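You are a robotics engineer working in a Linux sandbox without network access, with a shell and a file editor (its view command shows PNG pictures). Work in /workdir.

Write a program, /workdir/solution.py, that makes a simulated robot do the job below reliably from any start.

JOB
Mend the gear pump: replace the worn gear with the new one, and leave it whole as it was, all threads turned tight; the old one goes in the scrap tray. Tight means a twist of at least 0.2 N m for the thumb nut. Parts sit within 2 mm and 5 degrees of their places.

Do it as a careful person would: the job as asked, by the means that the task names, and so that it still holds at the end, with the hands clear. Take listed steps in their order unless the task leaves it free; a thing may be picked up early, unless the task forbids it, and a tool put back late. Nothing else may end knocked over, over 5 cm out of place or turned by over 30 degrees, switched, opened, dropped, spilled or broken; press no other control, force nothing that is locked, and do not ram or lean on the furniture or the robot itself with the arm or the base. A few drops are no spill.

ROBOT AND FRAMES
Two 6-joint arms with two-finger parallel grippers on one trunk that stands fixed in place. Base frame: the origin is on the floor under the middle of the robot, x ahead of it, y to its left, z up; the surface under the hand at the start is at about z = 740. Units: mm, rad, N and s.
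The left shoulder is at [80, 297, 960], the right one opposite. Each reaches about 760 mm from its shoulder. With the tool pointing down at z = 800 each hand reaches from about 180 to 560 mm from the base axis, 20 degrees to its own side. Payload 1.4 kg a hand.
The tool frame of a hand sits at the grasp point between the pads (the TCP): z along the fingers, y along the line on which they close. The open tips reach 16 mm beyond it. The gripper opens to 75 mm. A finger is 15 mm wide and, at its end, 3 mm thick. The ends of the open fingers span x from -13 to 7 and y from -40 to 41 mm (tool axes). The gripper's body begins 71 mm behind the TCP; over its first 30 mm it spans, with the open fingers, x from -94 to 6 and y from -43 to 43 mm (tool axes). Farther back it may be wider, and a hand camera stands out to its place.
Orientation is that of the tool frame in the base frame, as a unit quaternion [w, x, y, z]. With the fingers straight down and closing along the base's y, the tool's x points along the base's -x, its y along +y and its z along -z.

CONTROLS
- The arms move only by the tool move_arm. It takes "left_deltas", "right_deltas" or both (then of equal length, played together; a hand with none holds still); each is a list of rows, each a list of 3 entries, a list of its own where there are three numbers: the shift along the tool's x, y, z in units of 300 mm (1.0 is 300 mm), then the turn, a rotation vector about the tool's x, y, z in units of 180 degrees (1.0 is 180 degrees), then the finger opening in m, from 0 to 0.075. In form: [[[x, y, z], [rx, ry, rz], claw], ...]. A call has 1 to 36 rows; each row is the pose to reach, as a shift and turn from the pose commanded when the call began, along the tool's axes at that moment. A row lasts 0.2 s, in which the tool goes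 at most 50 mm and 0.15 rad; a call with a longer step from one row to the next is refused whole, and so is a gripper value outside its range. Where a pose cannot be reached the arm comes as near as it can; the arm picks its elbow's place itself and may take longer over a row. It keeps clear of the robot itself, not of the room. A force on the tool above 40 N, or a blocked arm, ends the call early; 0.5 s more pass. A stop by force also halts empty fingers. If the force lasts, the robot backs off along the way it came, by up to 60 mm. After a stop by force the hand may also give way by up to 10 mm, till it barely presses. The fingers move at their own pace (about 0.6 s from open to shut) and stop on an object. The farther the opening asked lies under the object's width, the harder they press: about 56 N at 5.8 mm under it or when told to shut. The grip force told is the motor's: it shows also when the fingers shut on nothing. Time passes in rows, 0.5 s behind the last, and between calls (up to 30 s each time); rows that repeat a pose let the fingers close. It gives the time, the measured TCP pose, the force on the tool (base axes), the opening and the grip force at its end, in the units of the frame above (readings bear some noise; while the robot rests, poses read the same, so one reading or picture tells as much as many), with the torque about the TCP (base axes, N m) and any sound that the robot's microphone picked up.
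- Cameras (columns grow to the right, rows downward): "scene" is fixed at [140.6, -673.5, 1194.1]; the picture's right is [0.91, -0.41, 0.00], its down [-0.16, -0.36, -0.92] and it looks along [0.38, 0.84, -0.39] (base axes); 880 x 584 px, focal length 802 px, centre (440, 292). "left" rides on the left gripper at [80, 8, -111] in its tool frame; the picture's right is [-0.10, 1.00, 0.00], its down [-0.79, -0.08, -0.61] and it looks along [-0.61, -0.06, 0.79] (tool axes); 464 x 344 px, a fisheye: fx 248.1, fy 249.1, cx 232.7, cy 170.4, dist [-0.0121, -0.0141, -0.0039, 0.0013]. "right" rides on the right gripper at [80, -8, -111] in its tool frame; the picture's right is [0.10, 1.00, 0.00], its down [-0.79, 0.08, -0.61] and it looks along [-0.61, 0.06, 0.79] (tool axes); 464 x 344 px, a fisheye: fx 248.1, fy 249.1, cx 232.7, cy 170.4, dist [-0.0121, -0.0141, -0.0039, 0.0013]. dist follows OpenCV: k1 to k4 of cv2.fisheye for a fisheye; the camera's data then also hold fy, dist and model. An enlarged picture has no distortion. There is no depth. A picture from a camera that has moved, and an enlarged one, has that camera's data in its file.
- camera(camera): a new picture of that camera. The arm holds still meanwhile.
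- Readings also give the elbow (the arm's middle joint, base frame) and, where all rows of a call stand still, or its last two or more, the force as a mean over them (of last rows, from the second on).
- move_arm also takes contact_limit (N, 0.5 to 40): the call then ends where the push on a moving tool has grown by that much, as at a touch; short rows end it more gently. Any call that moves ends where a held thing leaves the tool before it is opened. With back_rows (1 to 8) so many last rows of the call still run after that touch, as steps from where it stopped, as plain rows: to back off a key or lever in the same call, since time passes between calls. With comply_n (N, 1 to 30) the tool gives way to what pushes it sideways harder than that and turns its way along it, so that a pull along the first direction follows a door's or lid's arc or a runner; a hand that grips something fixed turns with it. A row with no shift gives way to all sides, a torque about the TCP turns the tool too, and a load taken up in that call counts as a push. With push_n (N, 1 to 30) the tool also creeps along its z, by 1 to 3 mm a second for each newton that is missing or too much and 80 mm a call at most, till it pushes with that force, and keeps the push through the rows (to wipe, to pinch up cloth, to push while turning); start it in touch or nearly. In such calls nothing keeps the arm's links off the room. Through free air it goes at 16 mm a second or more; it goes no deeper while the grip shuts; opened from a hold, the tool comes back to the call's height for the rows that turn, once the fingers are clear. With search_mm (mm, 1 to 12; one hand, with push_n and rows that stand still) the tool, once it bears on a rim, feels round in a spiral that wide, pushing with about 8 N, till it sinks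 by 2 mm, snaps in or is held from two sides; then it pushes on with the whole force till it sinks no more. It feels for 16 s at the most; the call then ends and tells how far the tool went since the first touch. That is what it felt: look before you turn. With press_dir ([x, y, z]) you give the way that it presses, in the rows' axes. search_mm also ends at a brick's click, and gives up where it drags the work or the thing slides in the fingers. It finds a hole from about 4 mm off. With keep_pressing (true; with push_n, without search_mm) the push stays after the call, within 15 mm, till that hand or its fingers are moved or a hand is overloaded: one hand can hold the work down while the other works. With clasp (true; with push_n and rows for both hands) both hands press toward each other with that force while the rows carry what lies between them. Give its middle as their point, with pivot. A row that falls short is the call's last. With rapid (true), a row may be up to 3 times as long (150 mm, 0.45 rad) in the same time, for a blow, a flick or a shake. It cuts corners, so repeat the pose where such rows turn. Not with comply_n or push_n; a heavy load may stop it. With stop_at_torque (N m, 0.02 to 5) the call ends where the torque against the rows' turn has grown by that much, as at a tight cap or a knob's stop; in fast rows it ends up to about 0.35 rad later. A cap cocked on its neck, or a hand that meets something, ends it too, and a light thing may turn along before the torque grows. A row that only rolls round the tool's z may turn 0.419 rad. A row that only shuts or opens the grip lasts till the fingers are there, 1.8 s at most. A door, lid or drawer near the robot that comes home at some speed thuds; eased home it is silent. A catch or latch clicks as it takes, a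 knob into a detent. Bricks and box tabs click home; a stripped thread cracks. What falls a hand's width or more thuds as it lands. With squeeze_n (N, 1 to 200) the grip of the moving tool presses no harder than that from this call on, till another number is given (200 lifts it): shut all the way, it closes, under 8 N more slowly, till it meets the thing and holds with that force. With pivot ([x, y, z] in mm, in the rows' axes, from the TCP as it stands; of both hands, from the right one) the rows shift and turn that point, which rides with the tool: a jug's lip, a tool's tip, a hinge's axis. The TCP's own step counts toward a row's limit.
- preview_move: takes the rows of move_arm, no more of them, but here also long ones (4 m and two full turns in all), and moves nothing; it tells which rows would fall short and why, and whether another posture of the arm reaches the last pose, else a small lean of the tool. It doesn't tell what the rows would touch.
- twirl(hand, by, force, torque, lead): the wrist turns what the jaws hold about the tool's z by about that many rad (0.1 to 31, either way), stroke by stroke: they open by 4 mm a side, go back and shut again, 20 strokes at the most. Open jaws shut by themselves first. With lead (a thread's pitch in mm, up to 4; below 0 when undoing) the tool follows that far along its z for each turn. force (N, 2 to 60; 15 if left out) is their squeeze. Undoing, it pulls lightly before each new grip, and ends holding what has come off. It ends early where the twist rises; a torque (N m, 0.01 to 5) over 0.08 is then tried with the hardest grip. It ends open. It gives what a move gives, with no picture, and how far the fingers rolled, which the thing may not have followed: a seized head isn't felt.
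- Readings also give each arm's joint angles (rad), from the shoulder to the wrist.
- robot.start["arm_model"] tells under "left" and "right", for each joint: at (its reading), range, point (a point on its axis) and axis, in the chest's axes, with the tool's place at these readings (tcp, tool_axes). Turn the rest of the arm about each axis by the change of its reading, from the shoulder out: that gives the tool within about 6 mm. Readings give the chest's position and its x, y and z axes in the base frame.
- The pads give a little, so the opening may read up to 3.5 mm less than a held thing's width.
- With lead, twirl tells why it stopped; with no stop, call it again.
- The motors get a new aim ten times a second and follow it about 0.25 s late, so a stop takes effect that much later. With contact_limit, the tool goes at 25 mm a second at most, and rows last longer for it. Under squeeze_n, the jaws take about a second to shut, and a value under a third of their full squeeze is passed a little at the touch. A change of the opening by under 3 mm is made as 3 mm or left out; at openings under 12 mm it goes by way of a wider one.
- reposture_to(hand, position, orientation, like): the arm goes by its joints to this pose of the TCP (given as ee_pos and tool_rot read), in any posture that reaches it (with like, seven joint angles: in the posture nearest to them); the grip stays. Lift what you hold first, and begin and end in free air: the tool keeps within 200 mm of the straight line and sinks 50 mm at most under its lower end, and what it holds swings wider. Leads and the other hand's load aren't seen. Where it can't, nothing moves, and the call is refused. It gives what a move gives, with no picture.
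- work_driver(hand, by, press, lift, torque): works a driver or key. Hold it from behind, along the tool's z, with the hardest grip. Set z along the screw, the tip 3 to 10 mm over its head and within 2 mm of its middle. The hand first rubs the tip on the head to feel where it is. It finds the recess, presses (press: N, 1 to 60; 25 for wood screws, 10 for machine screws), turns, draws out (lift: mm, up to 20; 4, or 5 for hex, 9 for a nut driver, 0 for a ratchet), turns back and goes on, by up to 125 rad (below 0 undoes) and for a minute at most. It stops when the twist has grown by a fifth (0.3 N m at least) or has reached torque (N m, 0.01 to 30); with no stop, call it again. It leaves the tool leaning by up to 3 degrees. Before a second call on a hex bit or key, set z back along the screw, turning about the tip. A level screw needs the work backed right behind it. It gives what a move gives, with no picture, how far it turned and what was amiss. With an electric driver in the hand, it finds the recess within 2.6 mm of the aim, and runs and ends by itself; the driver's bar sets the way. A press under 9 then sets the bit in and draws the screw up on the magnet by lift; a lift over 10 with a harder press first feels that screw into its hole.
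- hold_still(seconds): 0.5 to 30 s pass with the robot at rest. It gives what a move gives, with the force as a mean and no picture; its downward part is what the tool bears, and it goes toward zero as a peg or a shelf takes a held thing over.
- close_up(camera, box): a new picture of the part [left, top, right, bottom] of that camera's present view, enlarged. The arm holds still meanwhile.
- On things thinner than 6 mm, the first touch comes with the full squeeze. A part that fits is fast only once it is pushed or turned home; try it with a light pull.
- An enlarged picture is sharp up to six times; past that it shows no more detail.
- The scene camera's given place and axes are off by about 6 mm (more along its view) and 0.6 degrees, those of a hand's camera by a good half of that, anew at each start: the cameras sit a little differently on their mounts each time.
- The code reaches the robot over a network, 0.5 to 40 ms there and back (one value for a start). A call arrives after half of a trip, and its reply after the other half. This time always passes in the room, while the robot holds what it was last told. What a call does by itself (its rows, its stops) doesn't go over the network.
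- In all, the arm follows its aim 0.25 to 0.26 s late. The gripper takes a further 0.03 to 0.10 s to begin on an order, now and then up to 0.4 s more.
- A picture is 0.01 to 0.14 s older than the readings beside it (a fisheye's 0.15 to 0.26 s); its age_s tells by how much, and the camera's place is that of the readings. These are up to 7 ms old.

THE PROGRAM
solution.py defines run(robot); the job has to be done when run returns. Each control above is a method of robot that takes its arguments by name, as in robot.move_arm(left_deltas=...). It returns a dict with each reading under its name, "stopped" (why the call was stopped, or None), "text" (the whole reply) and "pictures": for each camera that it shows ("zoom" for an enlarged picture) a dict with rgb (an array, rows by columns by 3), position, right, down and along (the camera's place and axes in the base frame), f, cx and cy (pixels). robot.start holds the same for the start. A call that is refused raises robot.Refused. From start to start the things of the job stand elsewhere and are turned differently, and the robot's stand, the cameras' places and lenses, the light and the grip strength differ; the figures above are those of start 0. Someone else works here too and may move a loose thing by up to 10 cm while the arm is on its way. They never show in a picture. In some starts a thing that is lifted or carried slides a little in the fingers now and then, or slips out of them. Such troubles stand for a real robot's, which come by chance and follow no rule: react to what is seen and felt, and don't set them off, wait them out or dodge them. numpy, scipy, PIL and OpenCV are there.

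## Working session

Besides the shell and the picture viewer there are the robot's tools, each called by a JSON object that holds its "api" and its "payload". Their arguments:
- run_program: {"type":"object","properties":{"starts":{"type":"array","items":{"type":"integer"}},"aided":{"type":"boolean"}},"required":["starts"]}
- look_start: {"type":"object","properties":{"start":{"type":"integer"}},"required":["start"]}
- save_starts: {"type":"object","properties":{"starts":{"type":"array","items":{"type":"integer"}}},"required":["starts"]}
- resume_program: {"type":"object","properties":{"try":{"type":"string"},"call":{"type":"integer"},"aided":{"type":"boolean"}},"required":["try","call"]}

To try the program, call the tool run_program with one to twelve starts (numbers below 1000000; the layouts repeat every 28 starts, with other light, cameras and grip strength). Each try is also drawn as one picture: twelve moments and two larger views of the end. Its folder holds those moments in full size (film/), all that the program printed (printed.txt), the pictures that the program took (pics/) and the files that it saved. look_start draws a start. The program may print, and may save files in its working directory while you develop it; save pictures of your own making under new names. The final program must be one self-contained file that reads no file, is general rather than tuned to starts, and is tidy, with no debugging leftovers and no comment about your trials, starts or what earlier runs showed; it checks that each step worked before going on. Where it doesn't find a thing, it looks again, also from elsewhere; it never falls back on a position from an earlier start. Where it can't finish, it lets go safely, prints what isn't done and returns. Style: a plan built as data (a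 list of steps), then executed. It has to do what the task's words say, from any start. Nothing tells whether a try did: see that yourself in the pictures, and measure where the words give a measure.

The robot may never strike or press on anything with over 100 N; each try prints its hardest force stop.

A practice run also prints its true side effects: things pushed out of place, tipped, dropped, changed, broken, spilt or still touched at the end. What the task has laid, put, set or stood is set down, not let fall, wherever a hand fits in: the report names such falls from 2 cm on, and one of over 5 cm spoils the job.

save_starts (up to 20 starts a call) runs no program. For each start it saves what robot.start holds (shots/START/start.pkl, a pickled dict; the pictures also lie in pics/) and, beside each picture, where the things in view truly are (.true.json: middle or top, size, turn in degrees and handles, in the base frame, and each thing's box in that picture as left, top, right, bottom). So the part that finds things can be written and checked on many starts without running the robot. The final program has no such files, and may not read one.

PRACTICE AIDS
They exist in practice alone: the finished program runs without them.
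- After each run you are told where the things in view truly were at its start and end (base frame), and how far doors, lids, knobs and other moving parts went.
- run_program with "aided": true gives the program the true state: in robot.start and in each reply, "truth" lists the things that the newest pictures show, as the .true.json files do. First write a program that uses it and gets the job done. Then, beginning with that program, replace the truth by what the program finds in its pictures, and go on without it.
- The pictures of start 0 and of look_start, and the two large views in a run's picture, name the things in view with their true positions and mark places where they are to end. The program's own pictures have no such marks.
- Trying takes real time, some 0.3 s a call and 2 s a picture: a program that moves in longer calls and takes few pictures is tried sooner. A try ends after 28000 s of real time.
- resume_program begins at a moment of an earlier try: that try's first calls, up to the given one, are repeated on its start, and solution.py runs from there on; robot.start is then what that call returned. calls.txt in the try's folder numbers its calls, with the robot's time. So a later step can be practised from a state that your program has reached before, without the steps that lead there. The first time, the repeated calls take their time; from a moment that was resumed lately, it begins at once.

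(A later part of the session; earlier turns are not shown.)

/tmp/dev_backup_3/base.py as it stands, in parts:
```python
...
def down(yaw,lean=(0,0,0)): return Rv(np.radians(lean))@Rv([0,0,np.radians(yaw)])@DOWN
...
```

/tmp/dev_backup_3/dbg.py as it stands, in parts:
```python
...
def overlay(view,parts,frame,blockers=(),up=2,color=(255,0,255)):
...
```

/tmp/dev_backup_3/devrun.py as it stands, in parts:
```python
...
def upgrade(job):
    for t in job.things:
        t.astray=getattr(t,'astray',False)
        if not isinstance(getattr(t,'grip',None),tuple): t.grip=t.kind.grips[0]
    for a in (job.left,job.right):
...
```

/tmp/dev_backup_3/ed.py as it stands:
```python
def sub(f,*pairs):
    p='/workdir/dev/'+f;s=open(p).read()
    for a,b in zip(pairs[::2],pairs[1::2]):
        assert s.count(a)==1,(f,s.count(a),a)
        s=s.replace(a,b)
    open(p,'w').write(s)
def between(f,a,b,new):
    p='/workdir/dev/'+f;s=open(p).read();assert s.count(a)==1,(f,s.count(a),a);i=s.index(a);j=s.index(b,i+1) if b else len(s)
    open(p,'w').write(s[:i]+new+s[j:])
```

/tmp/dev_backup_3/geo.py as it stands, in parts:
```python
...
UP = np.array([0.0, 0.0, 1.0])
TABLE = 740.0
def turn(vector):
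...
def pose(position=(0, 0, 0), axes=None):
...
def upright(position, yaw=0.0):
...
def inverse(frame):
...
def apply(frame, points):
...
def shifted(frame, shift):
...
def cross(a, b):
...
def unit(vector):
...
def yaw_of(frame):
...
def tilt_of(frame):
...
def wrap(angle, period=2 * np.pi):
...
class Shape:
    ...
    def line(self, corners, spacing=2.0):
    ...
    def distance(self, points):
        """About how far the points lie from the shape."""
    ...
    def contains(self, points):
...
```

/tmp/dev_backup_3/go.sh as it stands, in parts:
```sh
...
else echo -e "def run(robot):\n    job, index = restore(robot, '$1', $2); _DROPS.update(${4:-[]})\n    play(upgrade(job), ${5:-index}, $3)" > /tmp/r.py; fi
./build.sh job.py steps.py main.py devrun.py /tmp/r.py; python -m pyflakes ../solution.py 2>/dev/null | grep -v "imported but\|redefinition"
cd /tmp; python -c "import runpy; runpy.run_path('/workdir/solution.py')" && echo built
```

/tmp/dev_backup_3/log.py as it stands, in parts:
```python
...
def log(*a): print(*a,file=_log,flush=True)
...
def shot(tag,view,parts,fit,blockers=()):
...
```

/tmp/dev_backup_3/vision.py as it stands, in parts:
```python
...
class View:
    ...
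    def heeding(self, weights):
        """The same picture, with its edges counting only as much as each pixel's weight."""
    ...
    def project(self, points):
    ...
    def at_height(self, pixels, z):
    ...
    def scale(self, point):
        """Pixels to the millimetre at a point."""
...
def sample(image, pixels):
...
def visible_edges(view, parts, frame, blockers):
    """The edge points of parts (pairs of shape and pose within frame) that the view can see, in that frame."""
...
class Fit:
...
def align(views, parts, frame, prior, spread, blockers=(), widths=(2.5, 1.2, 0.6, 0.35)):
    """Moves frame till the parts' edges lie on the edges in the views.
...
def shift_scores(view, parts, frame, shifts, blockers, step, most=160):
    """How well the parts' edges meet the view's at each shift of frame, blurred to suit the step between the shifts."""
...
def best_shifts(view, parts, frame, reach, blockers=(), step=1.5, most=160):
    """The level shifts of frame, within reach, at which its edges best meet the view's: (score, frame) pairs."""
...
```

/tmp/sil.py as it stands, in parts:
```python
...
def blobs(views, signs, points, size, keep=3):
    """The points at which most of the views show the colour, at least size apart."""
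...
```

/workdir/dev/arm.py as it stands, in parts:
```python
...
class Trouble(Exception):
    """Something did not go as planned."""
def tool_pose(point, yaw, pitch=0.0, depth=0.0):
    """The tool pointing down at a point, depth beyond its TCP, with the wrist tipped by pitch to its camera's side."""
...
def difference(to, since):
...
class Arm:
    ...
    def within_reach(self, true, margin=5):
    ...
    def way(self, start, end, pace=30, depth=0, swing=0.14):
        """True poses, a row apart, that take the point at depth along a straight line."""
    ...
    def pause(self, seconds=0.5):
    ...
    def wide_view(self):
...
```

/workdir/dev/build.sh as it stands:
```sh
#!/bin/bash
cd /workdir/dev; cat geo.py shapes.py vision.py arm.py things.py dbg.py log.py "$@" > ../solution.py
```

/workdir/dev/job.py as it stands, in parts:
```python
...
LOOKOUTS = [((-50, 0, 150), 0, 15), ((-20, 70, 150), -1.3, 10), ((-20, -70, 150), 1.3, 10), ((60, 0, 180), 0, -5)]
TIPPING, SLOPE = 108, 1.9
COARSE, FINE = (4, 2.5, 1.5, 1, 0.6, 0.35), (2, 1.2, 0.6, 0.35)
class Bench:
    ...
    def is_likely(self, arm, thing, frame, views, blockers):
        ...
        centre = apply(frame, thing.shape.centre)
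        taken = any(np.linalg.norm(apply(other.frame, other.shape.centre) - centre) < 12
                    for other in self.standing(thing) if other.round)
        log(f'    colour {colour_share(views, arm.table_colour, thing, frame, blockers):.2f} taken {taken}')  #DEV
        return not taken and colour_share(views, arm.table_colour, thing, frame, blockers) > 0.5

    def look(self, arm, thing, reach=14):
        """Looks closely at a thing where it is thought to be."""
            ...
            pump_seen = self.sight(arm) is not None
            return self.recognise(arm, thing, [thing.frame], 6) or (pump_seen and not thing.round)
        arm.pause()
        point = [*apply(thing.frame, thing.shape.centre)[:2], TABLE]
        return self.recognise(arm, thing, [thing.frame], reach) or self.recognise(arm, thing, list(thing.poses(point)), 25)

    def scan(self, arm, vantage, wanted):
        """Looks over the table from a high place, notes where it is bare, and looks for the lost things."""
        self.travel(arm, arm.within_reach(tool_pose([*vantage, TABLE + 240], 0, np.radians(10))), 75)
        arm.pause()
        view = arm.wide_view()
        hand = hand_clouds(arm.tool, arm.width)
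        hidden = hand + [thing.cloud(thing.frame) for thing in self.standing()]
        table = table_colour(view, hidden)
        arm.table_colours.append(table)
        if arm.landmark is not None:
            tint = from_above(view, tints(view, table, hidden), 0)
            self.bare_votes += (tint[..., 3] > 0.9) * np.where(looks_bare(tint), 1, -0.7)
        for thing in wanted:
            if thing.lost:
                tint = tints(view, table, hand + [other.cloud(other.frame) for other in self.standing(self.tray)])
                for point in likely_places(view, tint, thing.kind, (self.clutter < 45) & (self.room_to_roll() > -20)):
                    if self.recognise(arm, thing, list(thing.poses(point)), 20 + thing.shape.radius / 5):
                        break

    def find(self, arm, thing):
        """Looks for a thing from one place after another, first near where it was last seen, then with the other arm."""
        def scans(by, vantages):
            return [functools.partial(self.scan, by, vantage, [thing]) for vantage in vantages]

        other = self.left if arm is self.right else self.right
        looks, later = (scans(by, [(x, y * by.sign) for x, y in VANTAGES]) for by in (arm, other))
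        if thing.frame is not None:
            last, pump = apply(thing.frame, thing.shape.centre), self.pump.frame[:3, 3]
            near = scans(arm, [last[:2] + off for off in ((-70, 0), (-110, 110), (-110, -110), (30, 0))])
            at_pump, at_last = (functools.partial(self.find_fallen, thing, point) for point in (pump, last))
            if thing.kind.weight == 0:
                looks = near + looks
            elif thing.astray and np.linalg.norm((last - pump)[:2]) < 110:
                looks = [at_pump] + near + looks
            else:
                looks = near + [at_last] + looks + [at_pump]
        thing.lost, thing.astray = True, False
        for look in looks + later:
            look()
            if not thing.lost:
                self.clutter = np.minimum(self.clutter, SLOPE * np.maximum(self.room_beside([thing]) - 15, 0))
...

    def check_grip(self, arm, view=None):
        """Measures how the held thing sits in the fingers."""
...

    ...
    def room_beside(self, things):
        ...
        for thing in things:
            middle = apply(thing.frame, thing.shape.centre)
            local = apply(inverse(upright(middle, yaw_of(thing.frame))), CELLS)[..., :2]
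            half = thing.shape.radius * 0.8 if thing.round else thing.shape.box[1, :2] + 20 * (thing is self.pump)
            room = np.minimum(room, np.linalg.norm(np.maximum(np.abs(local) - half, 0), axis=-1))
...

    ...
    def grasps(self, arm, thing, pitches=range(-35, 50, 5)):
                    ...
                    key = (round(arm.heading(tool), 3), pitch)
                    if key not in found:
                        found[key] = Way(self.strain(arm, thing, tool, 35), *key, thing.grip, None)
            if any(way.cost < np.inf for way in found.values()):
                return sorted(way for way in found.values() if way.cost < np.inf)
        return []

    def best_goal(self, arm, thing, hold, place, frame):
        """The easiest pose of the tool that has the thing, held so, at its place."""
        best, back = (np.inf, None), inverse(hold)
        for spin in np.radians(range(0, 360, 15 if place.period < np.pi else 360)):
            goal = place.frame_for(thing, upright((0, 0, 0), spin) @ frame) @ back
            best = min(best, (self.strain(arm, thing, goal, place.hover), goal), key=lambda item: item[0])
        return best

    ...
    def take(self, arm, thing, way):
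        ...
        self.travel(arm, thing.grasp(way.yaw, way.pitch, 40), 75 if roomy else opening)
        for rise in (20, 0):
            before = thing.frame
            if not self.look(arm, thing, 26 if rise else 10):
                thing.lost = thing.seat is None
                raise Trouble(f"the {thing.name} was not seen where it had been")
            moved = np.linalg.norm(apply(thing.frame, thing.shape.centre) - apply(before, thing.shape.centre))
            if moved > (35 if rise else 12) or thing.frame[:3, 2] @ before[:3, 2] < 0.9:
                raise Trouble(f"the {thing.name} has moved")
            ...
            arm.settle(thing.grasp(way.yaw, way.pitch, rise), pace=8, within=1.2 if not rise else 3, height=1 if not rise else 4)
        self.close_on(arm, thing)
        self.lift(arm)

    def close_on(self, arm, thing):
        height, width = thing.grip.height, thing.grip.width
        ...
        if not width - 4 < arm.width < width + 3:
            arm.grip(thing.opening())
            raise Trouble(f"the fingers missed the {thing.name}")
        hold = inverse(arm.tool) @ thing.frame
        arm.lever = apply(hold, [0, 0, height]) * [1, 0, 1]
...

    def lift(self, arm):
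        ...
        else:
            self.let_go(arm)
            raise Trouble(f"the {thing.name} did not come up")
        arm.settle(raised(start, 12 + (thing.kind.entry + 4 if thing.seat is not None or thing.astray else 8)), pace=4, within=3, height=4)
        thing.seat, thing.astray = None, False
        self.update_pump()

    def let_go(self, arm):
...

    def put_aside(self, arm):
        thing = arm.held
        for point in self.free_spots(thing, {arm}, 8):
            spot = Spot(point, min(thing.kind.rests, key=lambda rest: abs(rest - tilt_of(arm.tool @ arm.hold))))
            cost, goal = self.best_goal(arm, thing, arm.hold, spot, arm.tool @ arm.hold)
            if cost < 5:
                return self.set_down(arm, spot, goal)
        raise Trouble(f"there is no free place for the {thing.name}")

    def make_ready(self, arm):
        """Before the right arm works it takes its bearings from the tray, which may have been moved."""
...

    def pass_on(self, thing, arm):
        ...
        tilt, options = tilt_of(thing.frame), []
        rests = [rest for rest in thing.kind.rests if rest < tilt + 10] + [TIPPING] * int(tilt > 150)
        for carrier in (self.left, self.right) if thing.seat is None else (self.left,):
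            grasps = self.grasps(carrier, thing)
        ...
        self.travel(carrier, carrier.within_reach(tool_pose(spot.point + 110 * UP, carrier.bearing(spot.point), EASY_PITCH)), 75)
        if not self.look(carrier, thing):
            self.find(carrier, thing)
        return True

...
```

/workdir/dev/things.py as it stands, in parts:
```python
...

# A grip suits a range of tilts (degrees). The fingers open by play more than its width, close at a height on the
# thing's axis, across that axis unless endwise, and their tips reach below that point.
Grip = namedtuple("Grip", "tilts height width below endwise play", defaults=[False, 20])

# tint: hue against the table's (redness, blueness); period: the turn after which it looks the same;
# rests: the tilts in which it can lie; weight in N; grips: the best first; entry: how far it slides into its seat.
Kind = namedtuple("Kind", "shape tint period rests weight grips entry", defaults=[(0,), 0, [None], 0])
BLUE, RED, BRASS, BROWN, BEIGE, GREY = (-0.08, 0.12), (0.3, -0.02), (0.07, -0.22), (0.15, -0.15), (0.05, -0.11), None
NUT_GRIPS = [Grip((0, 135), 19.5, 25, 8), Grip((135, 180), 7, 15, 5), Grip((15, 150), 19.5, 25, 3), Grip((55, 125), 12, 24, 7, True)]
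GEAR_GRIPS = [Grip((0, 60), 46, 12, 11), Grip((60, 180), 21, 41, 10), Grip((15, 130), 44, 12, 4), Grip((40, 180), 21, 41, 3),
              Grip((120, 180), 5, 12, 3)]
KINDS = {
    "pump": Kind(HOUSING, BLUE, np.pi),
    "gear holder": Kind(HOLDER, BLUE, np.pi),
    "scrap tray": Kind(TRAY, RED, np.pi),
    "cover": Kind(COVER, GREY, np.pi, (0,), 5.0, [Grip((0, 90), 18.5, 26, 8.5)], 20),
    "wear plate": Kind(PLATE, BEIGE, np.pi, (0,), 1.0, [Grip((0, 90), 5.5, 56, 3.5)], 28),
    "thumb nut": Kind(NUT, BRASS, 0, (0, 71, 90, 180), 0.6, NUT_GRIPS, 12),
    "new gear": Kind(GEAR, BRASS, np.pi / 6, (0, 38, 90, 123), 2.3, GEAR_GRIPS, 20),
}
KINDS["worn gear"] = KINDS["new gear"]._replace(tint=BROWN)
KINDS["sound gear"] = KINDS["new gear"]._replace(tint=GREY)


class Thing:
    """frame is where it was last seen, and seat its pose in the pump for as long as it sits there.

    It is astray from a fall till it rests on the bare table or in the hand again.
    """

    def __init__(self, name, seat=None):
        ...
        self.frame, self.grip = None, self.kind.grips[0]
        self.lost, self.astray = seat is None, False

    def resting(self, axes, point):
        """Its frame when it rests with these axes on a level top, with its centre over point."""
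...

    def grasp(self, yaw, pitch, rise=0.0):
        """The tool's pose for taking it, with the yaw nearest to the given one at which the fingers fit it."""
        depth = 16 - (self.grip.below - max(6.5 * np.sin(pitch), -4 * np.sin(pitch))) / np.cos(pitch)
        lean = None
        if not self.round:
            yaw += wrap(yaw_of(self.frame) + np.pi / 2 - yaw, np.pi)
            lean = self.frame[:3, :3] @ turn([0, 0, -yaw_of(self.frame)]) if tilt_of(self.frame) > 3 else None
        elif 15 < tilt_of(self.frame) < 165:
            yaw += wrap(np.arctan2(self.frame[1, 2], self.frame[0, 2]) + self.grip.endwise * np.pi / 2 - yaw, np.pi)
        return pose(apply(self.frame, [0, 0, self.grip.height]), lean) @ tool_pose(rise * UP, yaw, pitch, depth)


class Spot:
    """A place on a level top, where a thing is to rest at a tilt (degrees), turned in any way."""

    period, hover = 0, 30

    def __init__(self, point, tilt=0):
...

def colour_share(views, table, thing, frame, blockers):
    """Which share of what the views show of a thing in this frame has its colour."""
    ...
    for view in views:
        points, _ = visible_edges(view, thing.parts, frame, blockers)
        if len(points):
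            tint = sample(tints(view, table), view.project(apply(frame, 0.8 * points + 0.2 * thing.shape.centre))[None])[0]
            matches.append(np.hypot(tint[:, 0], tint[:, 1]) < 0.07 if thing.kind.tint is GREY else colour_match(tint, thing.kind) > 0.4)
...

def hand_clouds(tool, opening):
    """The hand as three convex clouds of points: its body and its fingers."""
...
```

```bash
cd /workdir/dev; python - <<'E'
from ed import *
between('things.py','# A grip suits','class Thing:','''# A grip suits a range of tilts (degrees). The fingers open by play more than its width, close at a height on the
# thing's axis or by aside beside it, across that axis unless endwise, and their tips reach below that point.
# They may meet a flat thing at a slant (degrees) where the hand can't lean as far as it does.
Grip = namedtuple("Grip", "tilts height width below endwise aside slant play", defaults=[False, 0, 0, 20])
NUT_GRIPS = [Grip((0, 135), 19.5, 25, 8), Grip((135, 180), 7, 15, 5), Grip((15, 150), 19.5, 25, 3), Grip((55, 125), 12, 24, 7, True)]
GEAR_GRIPS = [Grip((0, 60), 46, 12, 11), Grip((60, 180), 21, 41, 10), Grip((15, 130), 44, 12, 4), Grip((40, 180), 21, 41, 3),
              Grip((120, 180), 5, 12, 3)]
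PLATE_GRIPS = [Grip((0, 90), 5.5, 56, 3.5), Grip((10, 90), 4, 56, 3, slant=14), Grip((20, 90), 4, 56, 3, slant=26)]
COVER_GRIPS = [Grip((0, 90), 18.5, 26, 8.5), *PLATE_GRIPS, Grip((90, 180), 4, 56, 8, aside=14), Grip((90, 180), 4, 56, 4, slant=20)]

# tint: hue against the table's (redness, blueness); period: the turn after which it looks the same;
# rests: the tilts in which it can lie; topples: tilts from which it sinks to one of those; weight in N;
# grips: the best first; entry: how far it slides into its seat; tinted: the heights between which it has its tint.
Kind = namedtuple("Kind", "shape tint period rests topples weight grips entry tinted", defaults=[(0,), (), 0, [None], 0, (-1, 99)])
BLUE, RED, BRASS, BROWN, BEIGE, GREY = (-0.08, 0.12), (0.3, -0.02), (0.07, -0.22), (0.15, -0.15), (0.05, -0.11), None
KINDS = {
    "pump": Kind(HOUSING, BLUE, np.pi),
    "gear holder": Kind(HOLDER, BLUE, np.pi),
    "scrap tray": Kind(TRAY, RED, np.pi),
    "cover": Kind(COVER, GREY, np.pi, (0, 180), (20, 72), 5.0, COVER_GRIPS, 20),
    "wear plate": Kind(PLATE, BEIGE, np.pi, (0,), (20,), 1.0, PLATE_GRIPS, 28),
    "thumb nut": Kind(NUT, BRASS, 0, (0, 71, 90, 180), (108,), 0.6, NUT_GRIPS, 12),
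    "worn gear": Kind(GEAR, BROWN, np.pi / 6, (0, 38, 90, 123), (108,), 2.3, GEAR_GRIPS, 20),
}
KINDS["new gear"] = KINDS["worn gear"]._replace(tint=BRASS, tinted=(10.5, 31.5))
KINDS["sound gear"] = KINDS["worn gear"]._replace(tint=GREY)
TURNED_OVER = pose([0, 0, 8], turn([0, np.pi, 0]))


''')
sub('things.py','''        self.lost, self.astray = seat is None, False

''','''        self.lost, self.astray, self.failed_grasps = seat is None, False, []

    @property
    def middle(self):
        return apply(self.frame, self.shape.centre)

    @property
    def face_up(self):
        """Its frame, turned over if it lies upside down."""
        return self.frame @ TURNED_OVER if tilt_of(self.frame) > 90 else self.frame

''')
between('things.py','    def grasp(self, yaw','class Spot:','''    def grasp(self, yaw, pitch, rise=0.0):
        """The tool's pose for taking it, with the yaw nearest to the given one at which the fingers fit it."""
        grip, lean, slant = self.grip, None, 0
        if not self.round:
            slant = np.clip(np.arcsin(self.face_up[2, 0]), -np.radians(grip.slant), np.radians(grip.slant))
            face = self.face_up @ pose(axes=turn([0, slant, 0]))
            yaw += wrap(yaw_of(face) + np.pi / 2 - yaw, np.pi)
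            lean = face[:3, :3] @ turn([0, 0, -yaw_of(face)]) if tilt_of(face) > 3 else None
        elif 15 < tilt_of(self.frame) < 165:
            yaw += wrap(np.arctan2(self.frame[1, 2], self.frame[0, 2]) + grip.endwise * np.pi / 2 - yaw, np.pi)
        below = grip.below + grip.width / 2 * abs(np.sin(slant))
        depth = 16 - (below - max(6.5 * np.sin(pitch), -4 * np.sin(pitch))) / np.cos(pitch)
        point = [-grip.aside * np.cos(yaw), -grip.aside * np.sin(yaw), rise]
        return pose(apply(self.frame, [0, 0, grip.height]), lean) @ tool_pose(point, yaw, pitch, depth)


''')
sub('things.py','''        points, _ = visible_edges(view, thing.parts, frame, blockers)
        if len(points):
''','''        points = tinted(visible_edges(view, thing.parts, frame, blockers)[0], thing.kind)
        if len(points):
''',
'''def colour_share(''','''def tinted(points, kind):
    return points[(points[:, 2] > kind.tinted[0]) & (points[:, 2] < kind.tinted[1])]


def colour_share(''',
'''def hand_clouds(''','''def blobs(views, signs, points, size, keep=3):
    """Those of the points, at least size apart, at which most of the views' signs show the colour."""
    scores = np.zeros(len(points))
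    for view, sign in zip(views, signs):
        blurred = cv2.GaussianBlur(sign.clip(0), (0, 0), size / 4 * view.scale(points.mean(0)))
        scores += np.sqrt(ndimage.map_coordinates(blurred, view.project(points).T[::-1], order=1))
    found = []
    while len(found) < keep and scores.max() > 1.2:
        found.append(points[scores.argmax()])
        scores[np.linalg.norm(points - found[-1], axis=1) < size] = 0
    return found


def silhouette_fits(views, signs, thing, point):
    """For each way it may be turned, the frame near point in which a thing best covers its colour: (score, frame) pairs."""
    shape, half = thing.shape, int(thing.shape.radius / 2) + 4
    body = tinted(np.argwhere(shape.grid[::2, ::2, ::2])[:, ::-1] * 2 + shape.low, thing.kind) - shape.centre
    grid = np.stack(np.meshgrid(*[np.arange(-half, half + 1) * 2.0] * 2), -1)
    shifts, patches = box_points([-12] * 3, [12] * 3, [13] * 3), []
    for view, sign in zip(views, signs):
        ray = point - view.eye
        across = unit(cross(ray, view.place[:3, 1]))
        plane = np.array([across, cross(unit(ray), across)])
        patches.append((sample(sign, view.project(point + grid @ plane)), plane.T / 2, ray / (ray @ ray)))
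    for axes in thing.tumbles():
        scores, turned = np.zeros(len(shifts)), body @ axes.T
        for patch, plane, depth in patches:
            columns, rows = np.int32(turned @ plane / (1 + turned @ depth)[:, None] + half + 0.5).clip(0, 2 * half).T
            silhouette = np.zeros_like(patch)
            silhouette[rows, columns] = 1
            covered = cv2.filter2D(patch, -1, silhouette, borderType=cv2.BORDER_CONSTANT)
            scores += sample(covered, (shifts @ plane + half + 0.5)[None])[0]
        yield scores.max(), pose(point + shifts[scores.argmax()] - axes @ shape.centre, axes)


def hand_clouds(''')

sub('job.py','TIPPING, SLOPE = 108, 1.9','SLOPE = 1.9',
'''        taken = any(np.linalg.norm(apply(other.frame, other.shape.centre) - centre) < 12
                    for other in self.standing(thing) if other.round)
''','''        taken = any(np.linalg.norm(other.middle - centre) < 12 for other in self.standing(thing) if other.round)
''',
'''            return self.recognise(arm, thing, [thing.frame], 6) or (pump_seen and not thing.round)
        arm.pause()
        point = [*apply(thing.frame, thing.shape.centre)[:2], TABLE]
''','''            return self.recognise(arm, thing, [thing.frame], 6) or (pump_seen and self.may_be_unseen(arm, thing))
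        arm.pause()
        point = [*thing.middle[:2], TABLE]
''',
'''    def look(self, arm, thing, reach=14):''','''    def may_be_unseen(self, arm, thing):
        """Whether a thing may still lie where it was, though the camera doesn't make it out there."""
        view, blockers = arm.close_view(thing.cloud(thing.frame), 10), self.blockers(arm, thing)
        hidden = len(visible_edges(view, thing.parts, thing.frame, blockers)[0]) < 25
        return hidden or self.is_likely(arm, thing, thing.frame, [view], blockers)

    def look(self, arm, thing, reach=14):''')
between('job.py','    def scan(self','    def check_grip(self','''    def scan(self, arm, vantage, wanted):
        """Looks over the table from a high place, notes where it is bare, and looks for the lost things.

        Returns the places that looked likely.
        """
        self.travel(arm, arm.within_reach(tool_pose([*vantage, TABLE + 240], 0, np.radians(10))), 75)
        arm.pause()
        view = arm.wide_view()
        hand, hints = hand_clouds(arm.tool, arm.width), []
        hidden = hand + [thing.cloud(thing.frame) for thing in self.standing()]
        table = table_colour(view, hidden)
        arm.table_colours.append(table)
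        if arm.landmark is not None:
            tint = from_above(view, tints(view, table, hidden), 0)
            self.bare_votes += (tint[..., 3] > 0.9) * np.where(looks_bare(tint), 1, -0.7)
        for thing in wanted:
            if thing.lost:
                tint = tints(view, table, hand + [other.cloud(other.frame) for other in self.standing(self.tray)])
                for point in likely_places(view, tint, thing.kind, (self.clutter < 45) & (self.room_to_roll() > -20)):
                    hints.append(point)
                    if self.recognise(arm, thing, list(thing.poses(point)), 20 + thing.shape.radius / 5):
                        break
        return hints

    def find(self, arm, thing):
        """Looks for a thing from one place after another: first near where it was last seen, at last with the other arm."""
        other, pump = self.left if arm is self.right else self.right, self.pump.frame[:3, 3]
        vantages = [(by, (x, y * by.sign)) for by in (arm, other) for x, y in VANTAGES]
        loose, fell, circled = thing.kind.weight > 0, thing.astray, []
        thing.lost, thing.astray = True, False
        if thing.frame is not None:
            vantages[:0] = [(arm, thing.middle[:2] + off) for off in ((-70, 0), (-110, 110), (-110, -110), (30, 0))]
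            if fell and np.linalg.norm((thing.middle - pump)[:2]) < 110:
                self.find_fallen(thing, pump)
        for by, vantage in vantages:
            if not thing.lost:
                break
            hints = [point for point in self.scan(by, vantage, [thing])[:1] if all(np.linalg.norm(point - old) > 40 for old in circled)]
            if fell and not thing.lost and self.gaps_to_others(thing, thing.cloud(thing.frame)).min() < 12:
                self.find_fallen(thing, thing.middle)
            elif loose and thing.lost and hints and len(circled) < 4:
                circled += hints
                self.find_fallen(thing, hints[0])
        if loose and thing.lost:
            self.find_fallen(thing, pump)
        if thing.lost:
            raise Trouble(f"the {thing.name} was not found")
        self.clutter = np.minimum(self.clutter, SLOPE * np.maximum(self.room_beside([thing]) - 15, 0))

    def find_fallen(self, thing, about, again=True):
        """Looks from several sides for a thing that may lie on or against something else."""
        about, views, clues = np.array([*about[:2], TABLE]), [], []
        arm = self.left if about[1] > -60 else self.right
        if not arm.table_colours:
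            self.scan(arm, about[:2] - [70, 0], [])
        box = box_points((-55, -80, 0), (55, 80, 70), (2, 2, 2)) * (1 if again else 0.4)
        for off, yaw, pitch in LOOKOUTS:
            self.travel(arm, arm.within_reach(tool_pose(about + off, yaw, np.radians(pitch))), 75)
            if arm.landmark is not None:
                self.sight(arm)
            views.insert(0, arm.close_view(about + box + 20 * UP * (not again), 20 + thing.shape.radius))
            clues.insert(0, (self.colour_signs if thing.round else self.unexplained)(arm, views[0], thing))
        blockers = [(other.shape, other.frame) for other in self.standing(thing)]
        frames = (self.by_silhouette if thing.round else self.by_edges)(thing, about, views, clues)
        fits = [align(views, thing.parts, frame, frame, (8, 8, 8, 10, 10, 10), blockers, FINE if thing.round else COARSE) for frame in frames]
        fits = [fit for fit in fits if fit.count > 100 and self.may_rest(thing, fit.frame, np.zeros((1, 3)))[0]]
        fit = max(fits, key=lambda fit: fit.score, default=Fit(pose()))
        log(f'  fallen {thing.name} {fit.score:.2f} {fit.count} at', apply(fit.frame, thing.shape.centre), f'tilt {tilt_of(fit.frame):.0f}'); [shot(f'fallen{k}', v, thing.parts, fit, blockers) for k, v in enumerate(views)]  #DEV
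        if fit.score > 0.2 and self.is_likely(arm, thing, fit.frame, views, blockers):
            if fit.score > 0.27:
                thing.frame, thing.lost, thing.astray = fit.frame, False, True
            if again and (fit.score < 0.45 or np.linalg.norm((thing.middle - about)[:2]) > 60):
                self.find_fallen(thing, apply(fit.frame, thing.shape.centre), False)

    def colour_signs(self, arm, view, thing):
        """For each pixel: 1 if it has the lost thing's colour, -1 if not, and 0 where that tells nothing."""
        alike = [other.cloud(other.frame) for other in self.standing(thing) if other.kind.tint is thing.kind.tint]
        alike += [apply(self.pump.frame, cap) for cap in PORT_CAPS if thing.kind.tint is BRASS]
        tint = tints(view, arm.table_colour, hand_clouds(arm.tool, arm.width) + alike)
        return np.float32((2 * colour_match(tint * [0.6, 0.6, 1, 1], thing.kind) - 1) * tint[..., 3])

    def unexplained(self, arm, view, thing):
        """A view in which only those edges count that may be the lost thing's."""
        tint = tints(view, arm.table_colour, hand_clouds(arm.tool, arm.width))
        weights = np.ones(tint.shape[:2]) if thing.kind.tint is GREY else ndimage.maximum_filter(colour_match(tint, thing.kind), 9)
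        pixels = np.stack(np.meshgrid(np.arange(tint.shape[1]), np.arange(tint.shape[0])), -1)
        weights *= self.is_clear_of_clutter(view.at_height(pixels, TABLE))
        points, tangents = visible_edges(view, [(other.shape, other.frame) for other in self.standing(thing)], pose(), ())
        for start, end in zip(*(np.int32(view.project(points + way * tangents)) for way in (-1.7, 1.7))):
            cv2.line(weights, start, end, 0.15, 3)
        return view.heeding(cv2.GaussianBlur(np.float32(weights * tint[..., 3]), (0, 0), 1.5))

    def is_clear_of_clutter(self, points):
        cells = (points - CELLS[0, 0])[..., :2] / CELL
        return ndimage.map_coordinates(self.clutter, cells.T, order=0, mode="nearest").T < 10

    def gaps_to_others(self, thing, points):
        """How far the points lie from the other things; below zero if inside one."""
        gaps = np.full(len(points), np.inf)
        for other in self.standing(thing):
            if np.linalg.norm(other.middle - points.mean(0)) < other.shape.radius + 200:
                gaps = np.minimum(gaps, other.shape.distance(apply(inverse(other.frame), points)) - 0.001)
        return gaps

    def may_rest(self, thing, frame, shifts):
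        """At which shifts of frame the thing is borne by the table or another thing, and not inside either."""
        rim = thing.cloud(frame) + shifts[:, None]
        core = (rim + apply(frame, thing.shape.centre) + shifts[:, None]) / 2
        inside = ~self.is_open_air(thing, core)
        gaps = self.gaps_to_others(thing, rim.reshape(-1, 3)).reshape(len(shifts), -1).min(1)
        lowest = rim[..., 2].min(1) - TABLE
        return (np.minimum(gaps, lowest) < 12) & (lowest > -8) & (inside.mean(1) < 0.3)

    def is_open_air(self, thing, points):
        return ~np.any([other.shape.contains(apply(inverse(other.frame), points)) for other in self.standing(thing)], 0)

    def by_silhouette(self, thing, about, views, signs):
        """Rough frames in which a round thing best covers its colour in all views."""
        points = about + box_points((-110, -130, 6), (110, 130, 96), (56, 66, 23))
        points = points[self.is_open_air(thing, points) & self.is_clear_of_clutter(points)]
        placed = [item for point in blobs(views, signs, points, thing.shape.radius) for item in silhouette_fits(views, signs, thing, point)]
        return [frame for score, frame in sorted(placed, key=lambda item: -item[0])[:24] if score > 50]

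    def by_edges(self, thing, about, views, heeded):
        """Rough frames of a flat thing: places found in the first view are followed along its rays in the others."""
        centre, placed = thing.shape.centre, []
        guesses = [pose(about + 45 * UP - axes @ centre, axes) for axes in thing.tumbles()]
        starts = [item for guess in guesses for item in best_shifts(heeded[0], thing.parts, guess, 120, (), 5, 80)]
        for _, frame in sorted(starts, key=lambda item: -item[0])[:400]:
            shifts = np.outer(np.arange(-48, 49, 3), unit(apply(frame, centre) - views[0].eye))
            scores = sum(shift_scores(view, thing.parts, frame, shifts, (), 5, 80) for view in heeded)
            scores *= self.may_rest(thing, frame, shifts)
            placed.append((scores.max(), shifted(frame, shifts[scores.argmax()])))
        frames = [frame for _, frame in sorted(placed, key=lambda item: -item[0])[:16]]
        return frames + [frame @ TURNED_OVER for frame in frames if thing is self.cover]

''')
sub('job.py','''            middle = apply(thing.frame, thing.shape.centre)
            local = apply(inverse(upright(middle, yaw_of(thing.frame))), CELLS)[..., :2]
''','''            local = apply(inverse(upright(thing.middle, yaw_of(thing.face_up))), CELLS)[..., :2]
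''',
'''                    if key not in found:
                        found[key] = Way(self.strain(arm, thing, tool, 35), *key, thing.grip, None)
''','''                    if key not in found:
                        failures = sum(np.linalg.norm(difference(tool, old)[3:]) < 0.3 for old in thing.failed_grasps)
                        found[key] = Way(self.strain(arm, thing, tool, 35) + 2 * failures, *key, thing.grip, None)
''',
'''        best, back = (np.inf, None), inverse(hold)
''','''        best, back = (np.inf, None), inverse(hold)
        if tilt_of(frame) > 150:
            frame = frame @ back @ pose(axes=turn([0, 0.6, 0])) @ hold
''',
'''        for rise in (20, 0):
            before = thing.frame
''','''        thing.failed_grasps.append(thing.grasp(way.yaw, way.pitch))
        for rise in (20, 0):
            before = thing.frame
''',
'''            moved = np.linalg.norm(apply(thing.frame, thing.shape.centre) - apply(before, thing.shape.centre))
''','''            moved = np.linalg.norm(thing.middle - apply(before, thing.shape.centre))
''',
'''        self.close_on(arm, thing)
        self.lift(arm)
''','''        self.close_on(arm, thing)
        self.lift(arm)
        thing.failed_grasps.clear()
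''',
'''            arm.grip(thing.opening())
            raise Trouble''','''            arm.grip(thing.opening())
            thing.astray = thing.seat is None
            raise Trouble''',
'''        self.let_go(arm)
        thing.frame = spot.frame_for(thing, thing.frame)
''','''        self.let_go(arm)
        thing.frame = spot.frame_for(thing, thing.frame)
        if spot.tilt in thing.kind.topples:
            thing.lost = True
            arm.move(arm.within_reach(arm.aim @ pose([0, 0, -70])), pace=8)
''')
between('job.py','    def put_aside(self','    def make_ready','''    def put_aside(self, arm):
        thing, frame = arm.held, arm.tool @ arm.hold
        for tilt in sorted(thing.kind.rests + thing.kind.topples, key=lambda tilt: abs(tilt - tilt_of(frame))):
            for spot in (Spot(point, tilt) for point in self.free_spots(thing, {arm}, 8)):
                cost, goal = self.best_goal(arm, thing, arm.hold, spot, frame)
                if cost < 9:
                    return self.set_down(arm, spot, goal)
        raise Trouble(f"there is no free place for the {thing.name}")

''')
sub('job.py','''        rests = [rest for rest in thing.kind.rests if rest < tilt + 10] + [TIPPING] * int(tilt > 150)
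''','''        rests = [rest for rest in thing.kind.rests + thing.kind.topples if rest < tilt + 10]
''',
'''        if not self.look(carrier, thing):
            self.find(carrier, thing)
''','''        if thing.lost or not self.look(carrier, thing):
            self.find(carrier, thing)
''')
sub('devrun.py','''        t.astray=getattr(t,'astray',False)
''','''        t.astray=getattr(t,'astray',False);t.failed_grasps=getattr(t,'failed_grasps',[])
        if t.grip is not None and len(t.grip)==8 and t.grip.aside==20: t.grip=t.grip._replace(aside=0)
''')
E
grep -n "apply(thing.frame, thing.shape.centre)" *.py; sed -i 's/gaps = np.minimum(gaps, other.shape.distance(apply(inverse(other.frame), points)) - 0.001)/gaps = np.minimum(gaps, other.shape.distance(apply(inverse(other.frame), points)))/; s/"""How far the points lie from the other things; below zero if inside one."""/"""How far the points lie from the other things."""/' job.py; ./go.sh new 25
```

```text
built
```

```bash
cd /workdir/dev; cat > b2.py <<'E'
exec(open('/workdir/dev/bench.py').read())
part=int(sys.argv[1]);names=sys.argv[2].split(',');ims=[]
for i,(run,n,m,name,f,l) in enumerate(cases(sys.argv[3].split(','),names)):
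    if i%2!=part: continue
    job,arm,views,thing,old,bl=setup(run,n,m,name,f);t0=time.time()
    if name=='cover': job.cover=thing
    about=np.array([*views[3].at_height(np.array([232.,232.]),TABLE+30)[:2],TABLE]);Q=views[::-1];out=[]
    def cv(*a):
        v=Q.pop(0);arm.error[:]=0;arm.read=v.place@inverse(arm.mount);arm.width=75;return v
    arm.close_view=cv;job.travel=job.sight=lambda *a:None;job.right=arm
    log=lambda *a:out.append(' '.join(map(str,a)));shot=lambda *a:None
    job.find_fallen(thing,about,False)
    print(i,run.replace('start',''),n,'FOUND' if not thing.lost else 'lost ',' '.join(out).strip(),f'{time.time()-t0:.0f}s |',l[len(name)+7:],flush=True)
    row=[]
    for v in views[:2]:
        if thing.lost: row.append(v.rgb);continue
        h=116 if thing.round else 232
        u=np.int32(v.project(thing.middle)*2).clip(h,928-h);im=overlay(v,thing.parts,thing.frame,bl,up=2)
        row.append(cv2.resize(im[u[1]-h:u[1]+h,u[0]-h:u[0]+h],(464,464)))
    ims.append(np.hstack(row));cv2.putText(ims[-1],f'{i}',(5,30),0,1,(255,255,0),2)
pickle.dump(ims,open(f'/tmp/ims{part}.pkl','wb'))
E
cat > b2.sh <<'E'
export OMP_NUM_THREADS=1 OPENBLAS_NUM_THREADS=1; python /workdir/dev/b2.py 0 "$1" "$2" > /tmp/o0 2>&1 & python /workdir/dev/b2.py 1 "$1" "$2" > /tmp/o1 2>&1; wait; cat /tmp/o0 /tmp/o1 | sort -n | sed 's/thumb nut/nut/;s/fallen //;s/taken False//;s/  */ /g'
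E
bash b2.sh "cover,wear plate" 026,027,028,029,030,031,032;  bash b2.sh "new gear,worn gear" 032_start110,032_start114,030_start103
```

```text
0 030_100 409 FOUND cover 0.51 1449 at [414.18 278.56 751.86] tilt 5 colour 0.98 21s | 0.51 1449 at [414.19 278.56 751.85] tilt 5
1 030_100 478 FOUND wear plate 0.57 1366 at [449.35 204.46 809.7 ] tilt 8 colour 0.98 17s | 0.58 1364 at [449.34 204.46 809.71] tilt 8
2 030_101 409 FOUND cover 0.49 1554 at [476.83 198.57 815.77] tilt 8 colour 0.99 21s | 0.49 1554 at [476.83 198.56 815.77] tilt 8
3 030_101 479 FOUND wear plate 0.49 1369 at [502.51 247.87 804.51] tilt 44 colour 0.99 17s | 0.52 1369 at [502.49 247.94 804.49] tilt 44
4 030_101 496 FOUND wear plate 0.49 1369 at [502.05 248.25 804.66] tilt 44 colour 0.99 18s | 0.51 1366 at [502.06 248.27 804.62] tilt 44
5 030_101 513 FOUND wear plate 0.49 1369 at [501.93 248.1 804.48] tilt 44 colour 0.99 17s | 0.52 1369 at [501.92 248.21 804.53] tilt 44
6 030_103 563 FOUND wear plate 0.53 1370 at [312.82 199.01 743.29] tilt 0 colour 0.77 18s | 0.53 1370 at [312.8 199.03 743.31] tilt 0
7 032_116 568 FOUND cover 0.43 1602 at [541.2 139.62 813.97] tilt 3 colour 1.00 22s | 0.43 1601 at [541.21 139.6 813.98] tilt 3
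8 032_116 641 FOUND wear plate 0.51 1270 at [553.65 124.86 786.31] tilt 1 colour 0.85 20s | 0.52 1271 at [553.64 124.9 786.36] tilt 1
0 032_110 472 FOUND worn gear 0.32 1143 at [532.07 222.66 788.6 ] tilt 73 colour 0.95 5s | 0.32 1147 at [532.09 222.5 788.55] tilt 73
1 032_110 637 FOUND worn gear 0.35 1110 at [531.03 221.79 788.41] tilt 72 colour 0.96 6s | 0.36 1151 at [531.26 222.03 788.61] tilt 72
2 032_114 505 FOUND new gear 0.33 1015 at [532.15 162. 784.86] tilt 57 colour 0.85 5s | 0.25 962 at [532.99 169.59 780.41] tilt 93
3 032_114 658 FOUND new gear 0.35 1077 at [532.21 162.65 785.36] tilt 58 colour 0.87 5s | 0.24 839 at [535.67 175.84 780.34] tilt 86
4 032_114 714 FOUND new gear 0.33 1012 at [532.43 163.04 785.1 ] tilt 58 colour 0.86 5s | 0.26 1120 at [513.3 158.73 786.82] tilt 114
5 030_103 634 FOUND worn gear 0.28 1048 at [472.03 168.17 760.96] tilt 91 colour 0.89 4s | 0.27 1125 at [413.36 302.47 795.37] tilt 93
6 030_103 768 lost worn gear 0.00 0 at [ 0. 0. 24.] tilt 0 0s | 0.47 89 at [470.9 116.81 777.41] tilt 125
```

```bash
cd /workdir; ls; ls dev; wc -l dev/*.py; cat dev/go.sh dev/build.sh; ls runs 2>/dev/null | tail -5
```

```text
dev
pics
runs
shots
solution.py
start0
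arm.py
b2.py
b2.sh
base.py
bench.py
build.sh
cam.py
dbg.py
devrun.py
drops.py
ed.py
env.py
geo.py
go.sh
job.py
log.py
main.py
mont.py
off.py
offjob.py
shapes.py
show.sh
stats.py
steps.py
things.py
vision.py
x.py
   297 dev/arm.py
    21 dev/b2.py
    24 dev/base.py
    30 dev/bench.py
    46 dev/cam.py
    16 dev/dbg.py
    30 dev/devrun.py
    16 dev/drops.py
     9 dev/ed.py
    26 dev/env.py
   174 dev/geo.py
   535 dev/job.py
    34 dev/log.py
    31 dev/main.py
    10 dev/mont.py
     8 dev/off.py
     6 dev/offjob.py
   150 dev/shapes.py
    20 dev/stats.py
   388 dev/steps.py
   255 dev/things.py
   198 dev/vision.py
     2 dev/x.py
  2326 total
#!/bin/bash
# go.sh new LAST [DROPS] | go.sh RUN CALL LAST [DROPS] [FIRST]
cd /workdir/dev
if [ "$1" = new ]; then echo -e "def run(robot):\n    rng = np.random.default_rng(int(robot.start['pictures']['left']['rgb'].sum()))\n    _DROPS.update(${3:-[]}); job = Job(Counting(robot)); log('DROPS', _DROPS)\n    play(job, 0, $2)" > /tmp/r.py
else echo -e "def run(robot):\n    job, index = restore(robot, '$1', $2); _DROPS.update(${4:-[]})\n    play(upgrade(job), ${5:-index}, $3)" > /tmp/r.py; fi
./build.sh job.py steps.py main.py devrun.py /tmp/r.py; python -m pyflakes ../solution.py 2>/dev/null | grep -v "imported but\|redefinition"
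cd /tmp; python -c "import runpy; runpy.run_path('/workdir/solution.py')" && echo built
#!/bin/bash
cd /workdir/dev; cat geo.py shapes.py vision.py arm.py things.py dbg.py log.py "$@" > ../solution.py
032_start116
032_start117
033_start110
034_start110
035_start110
```

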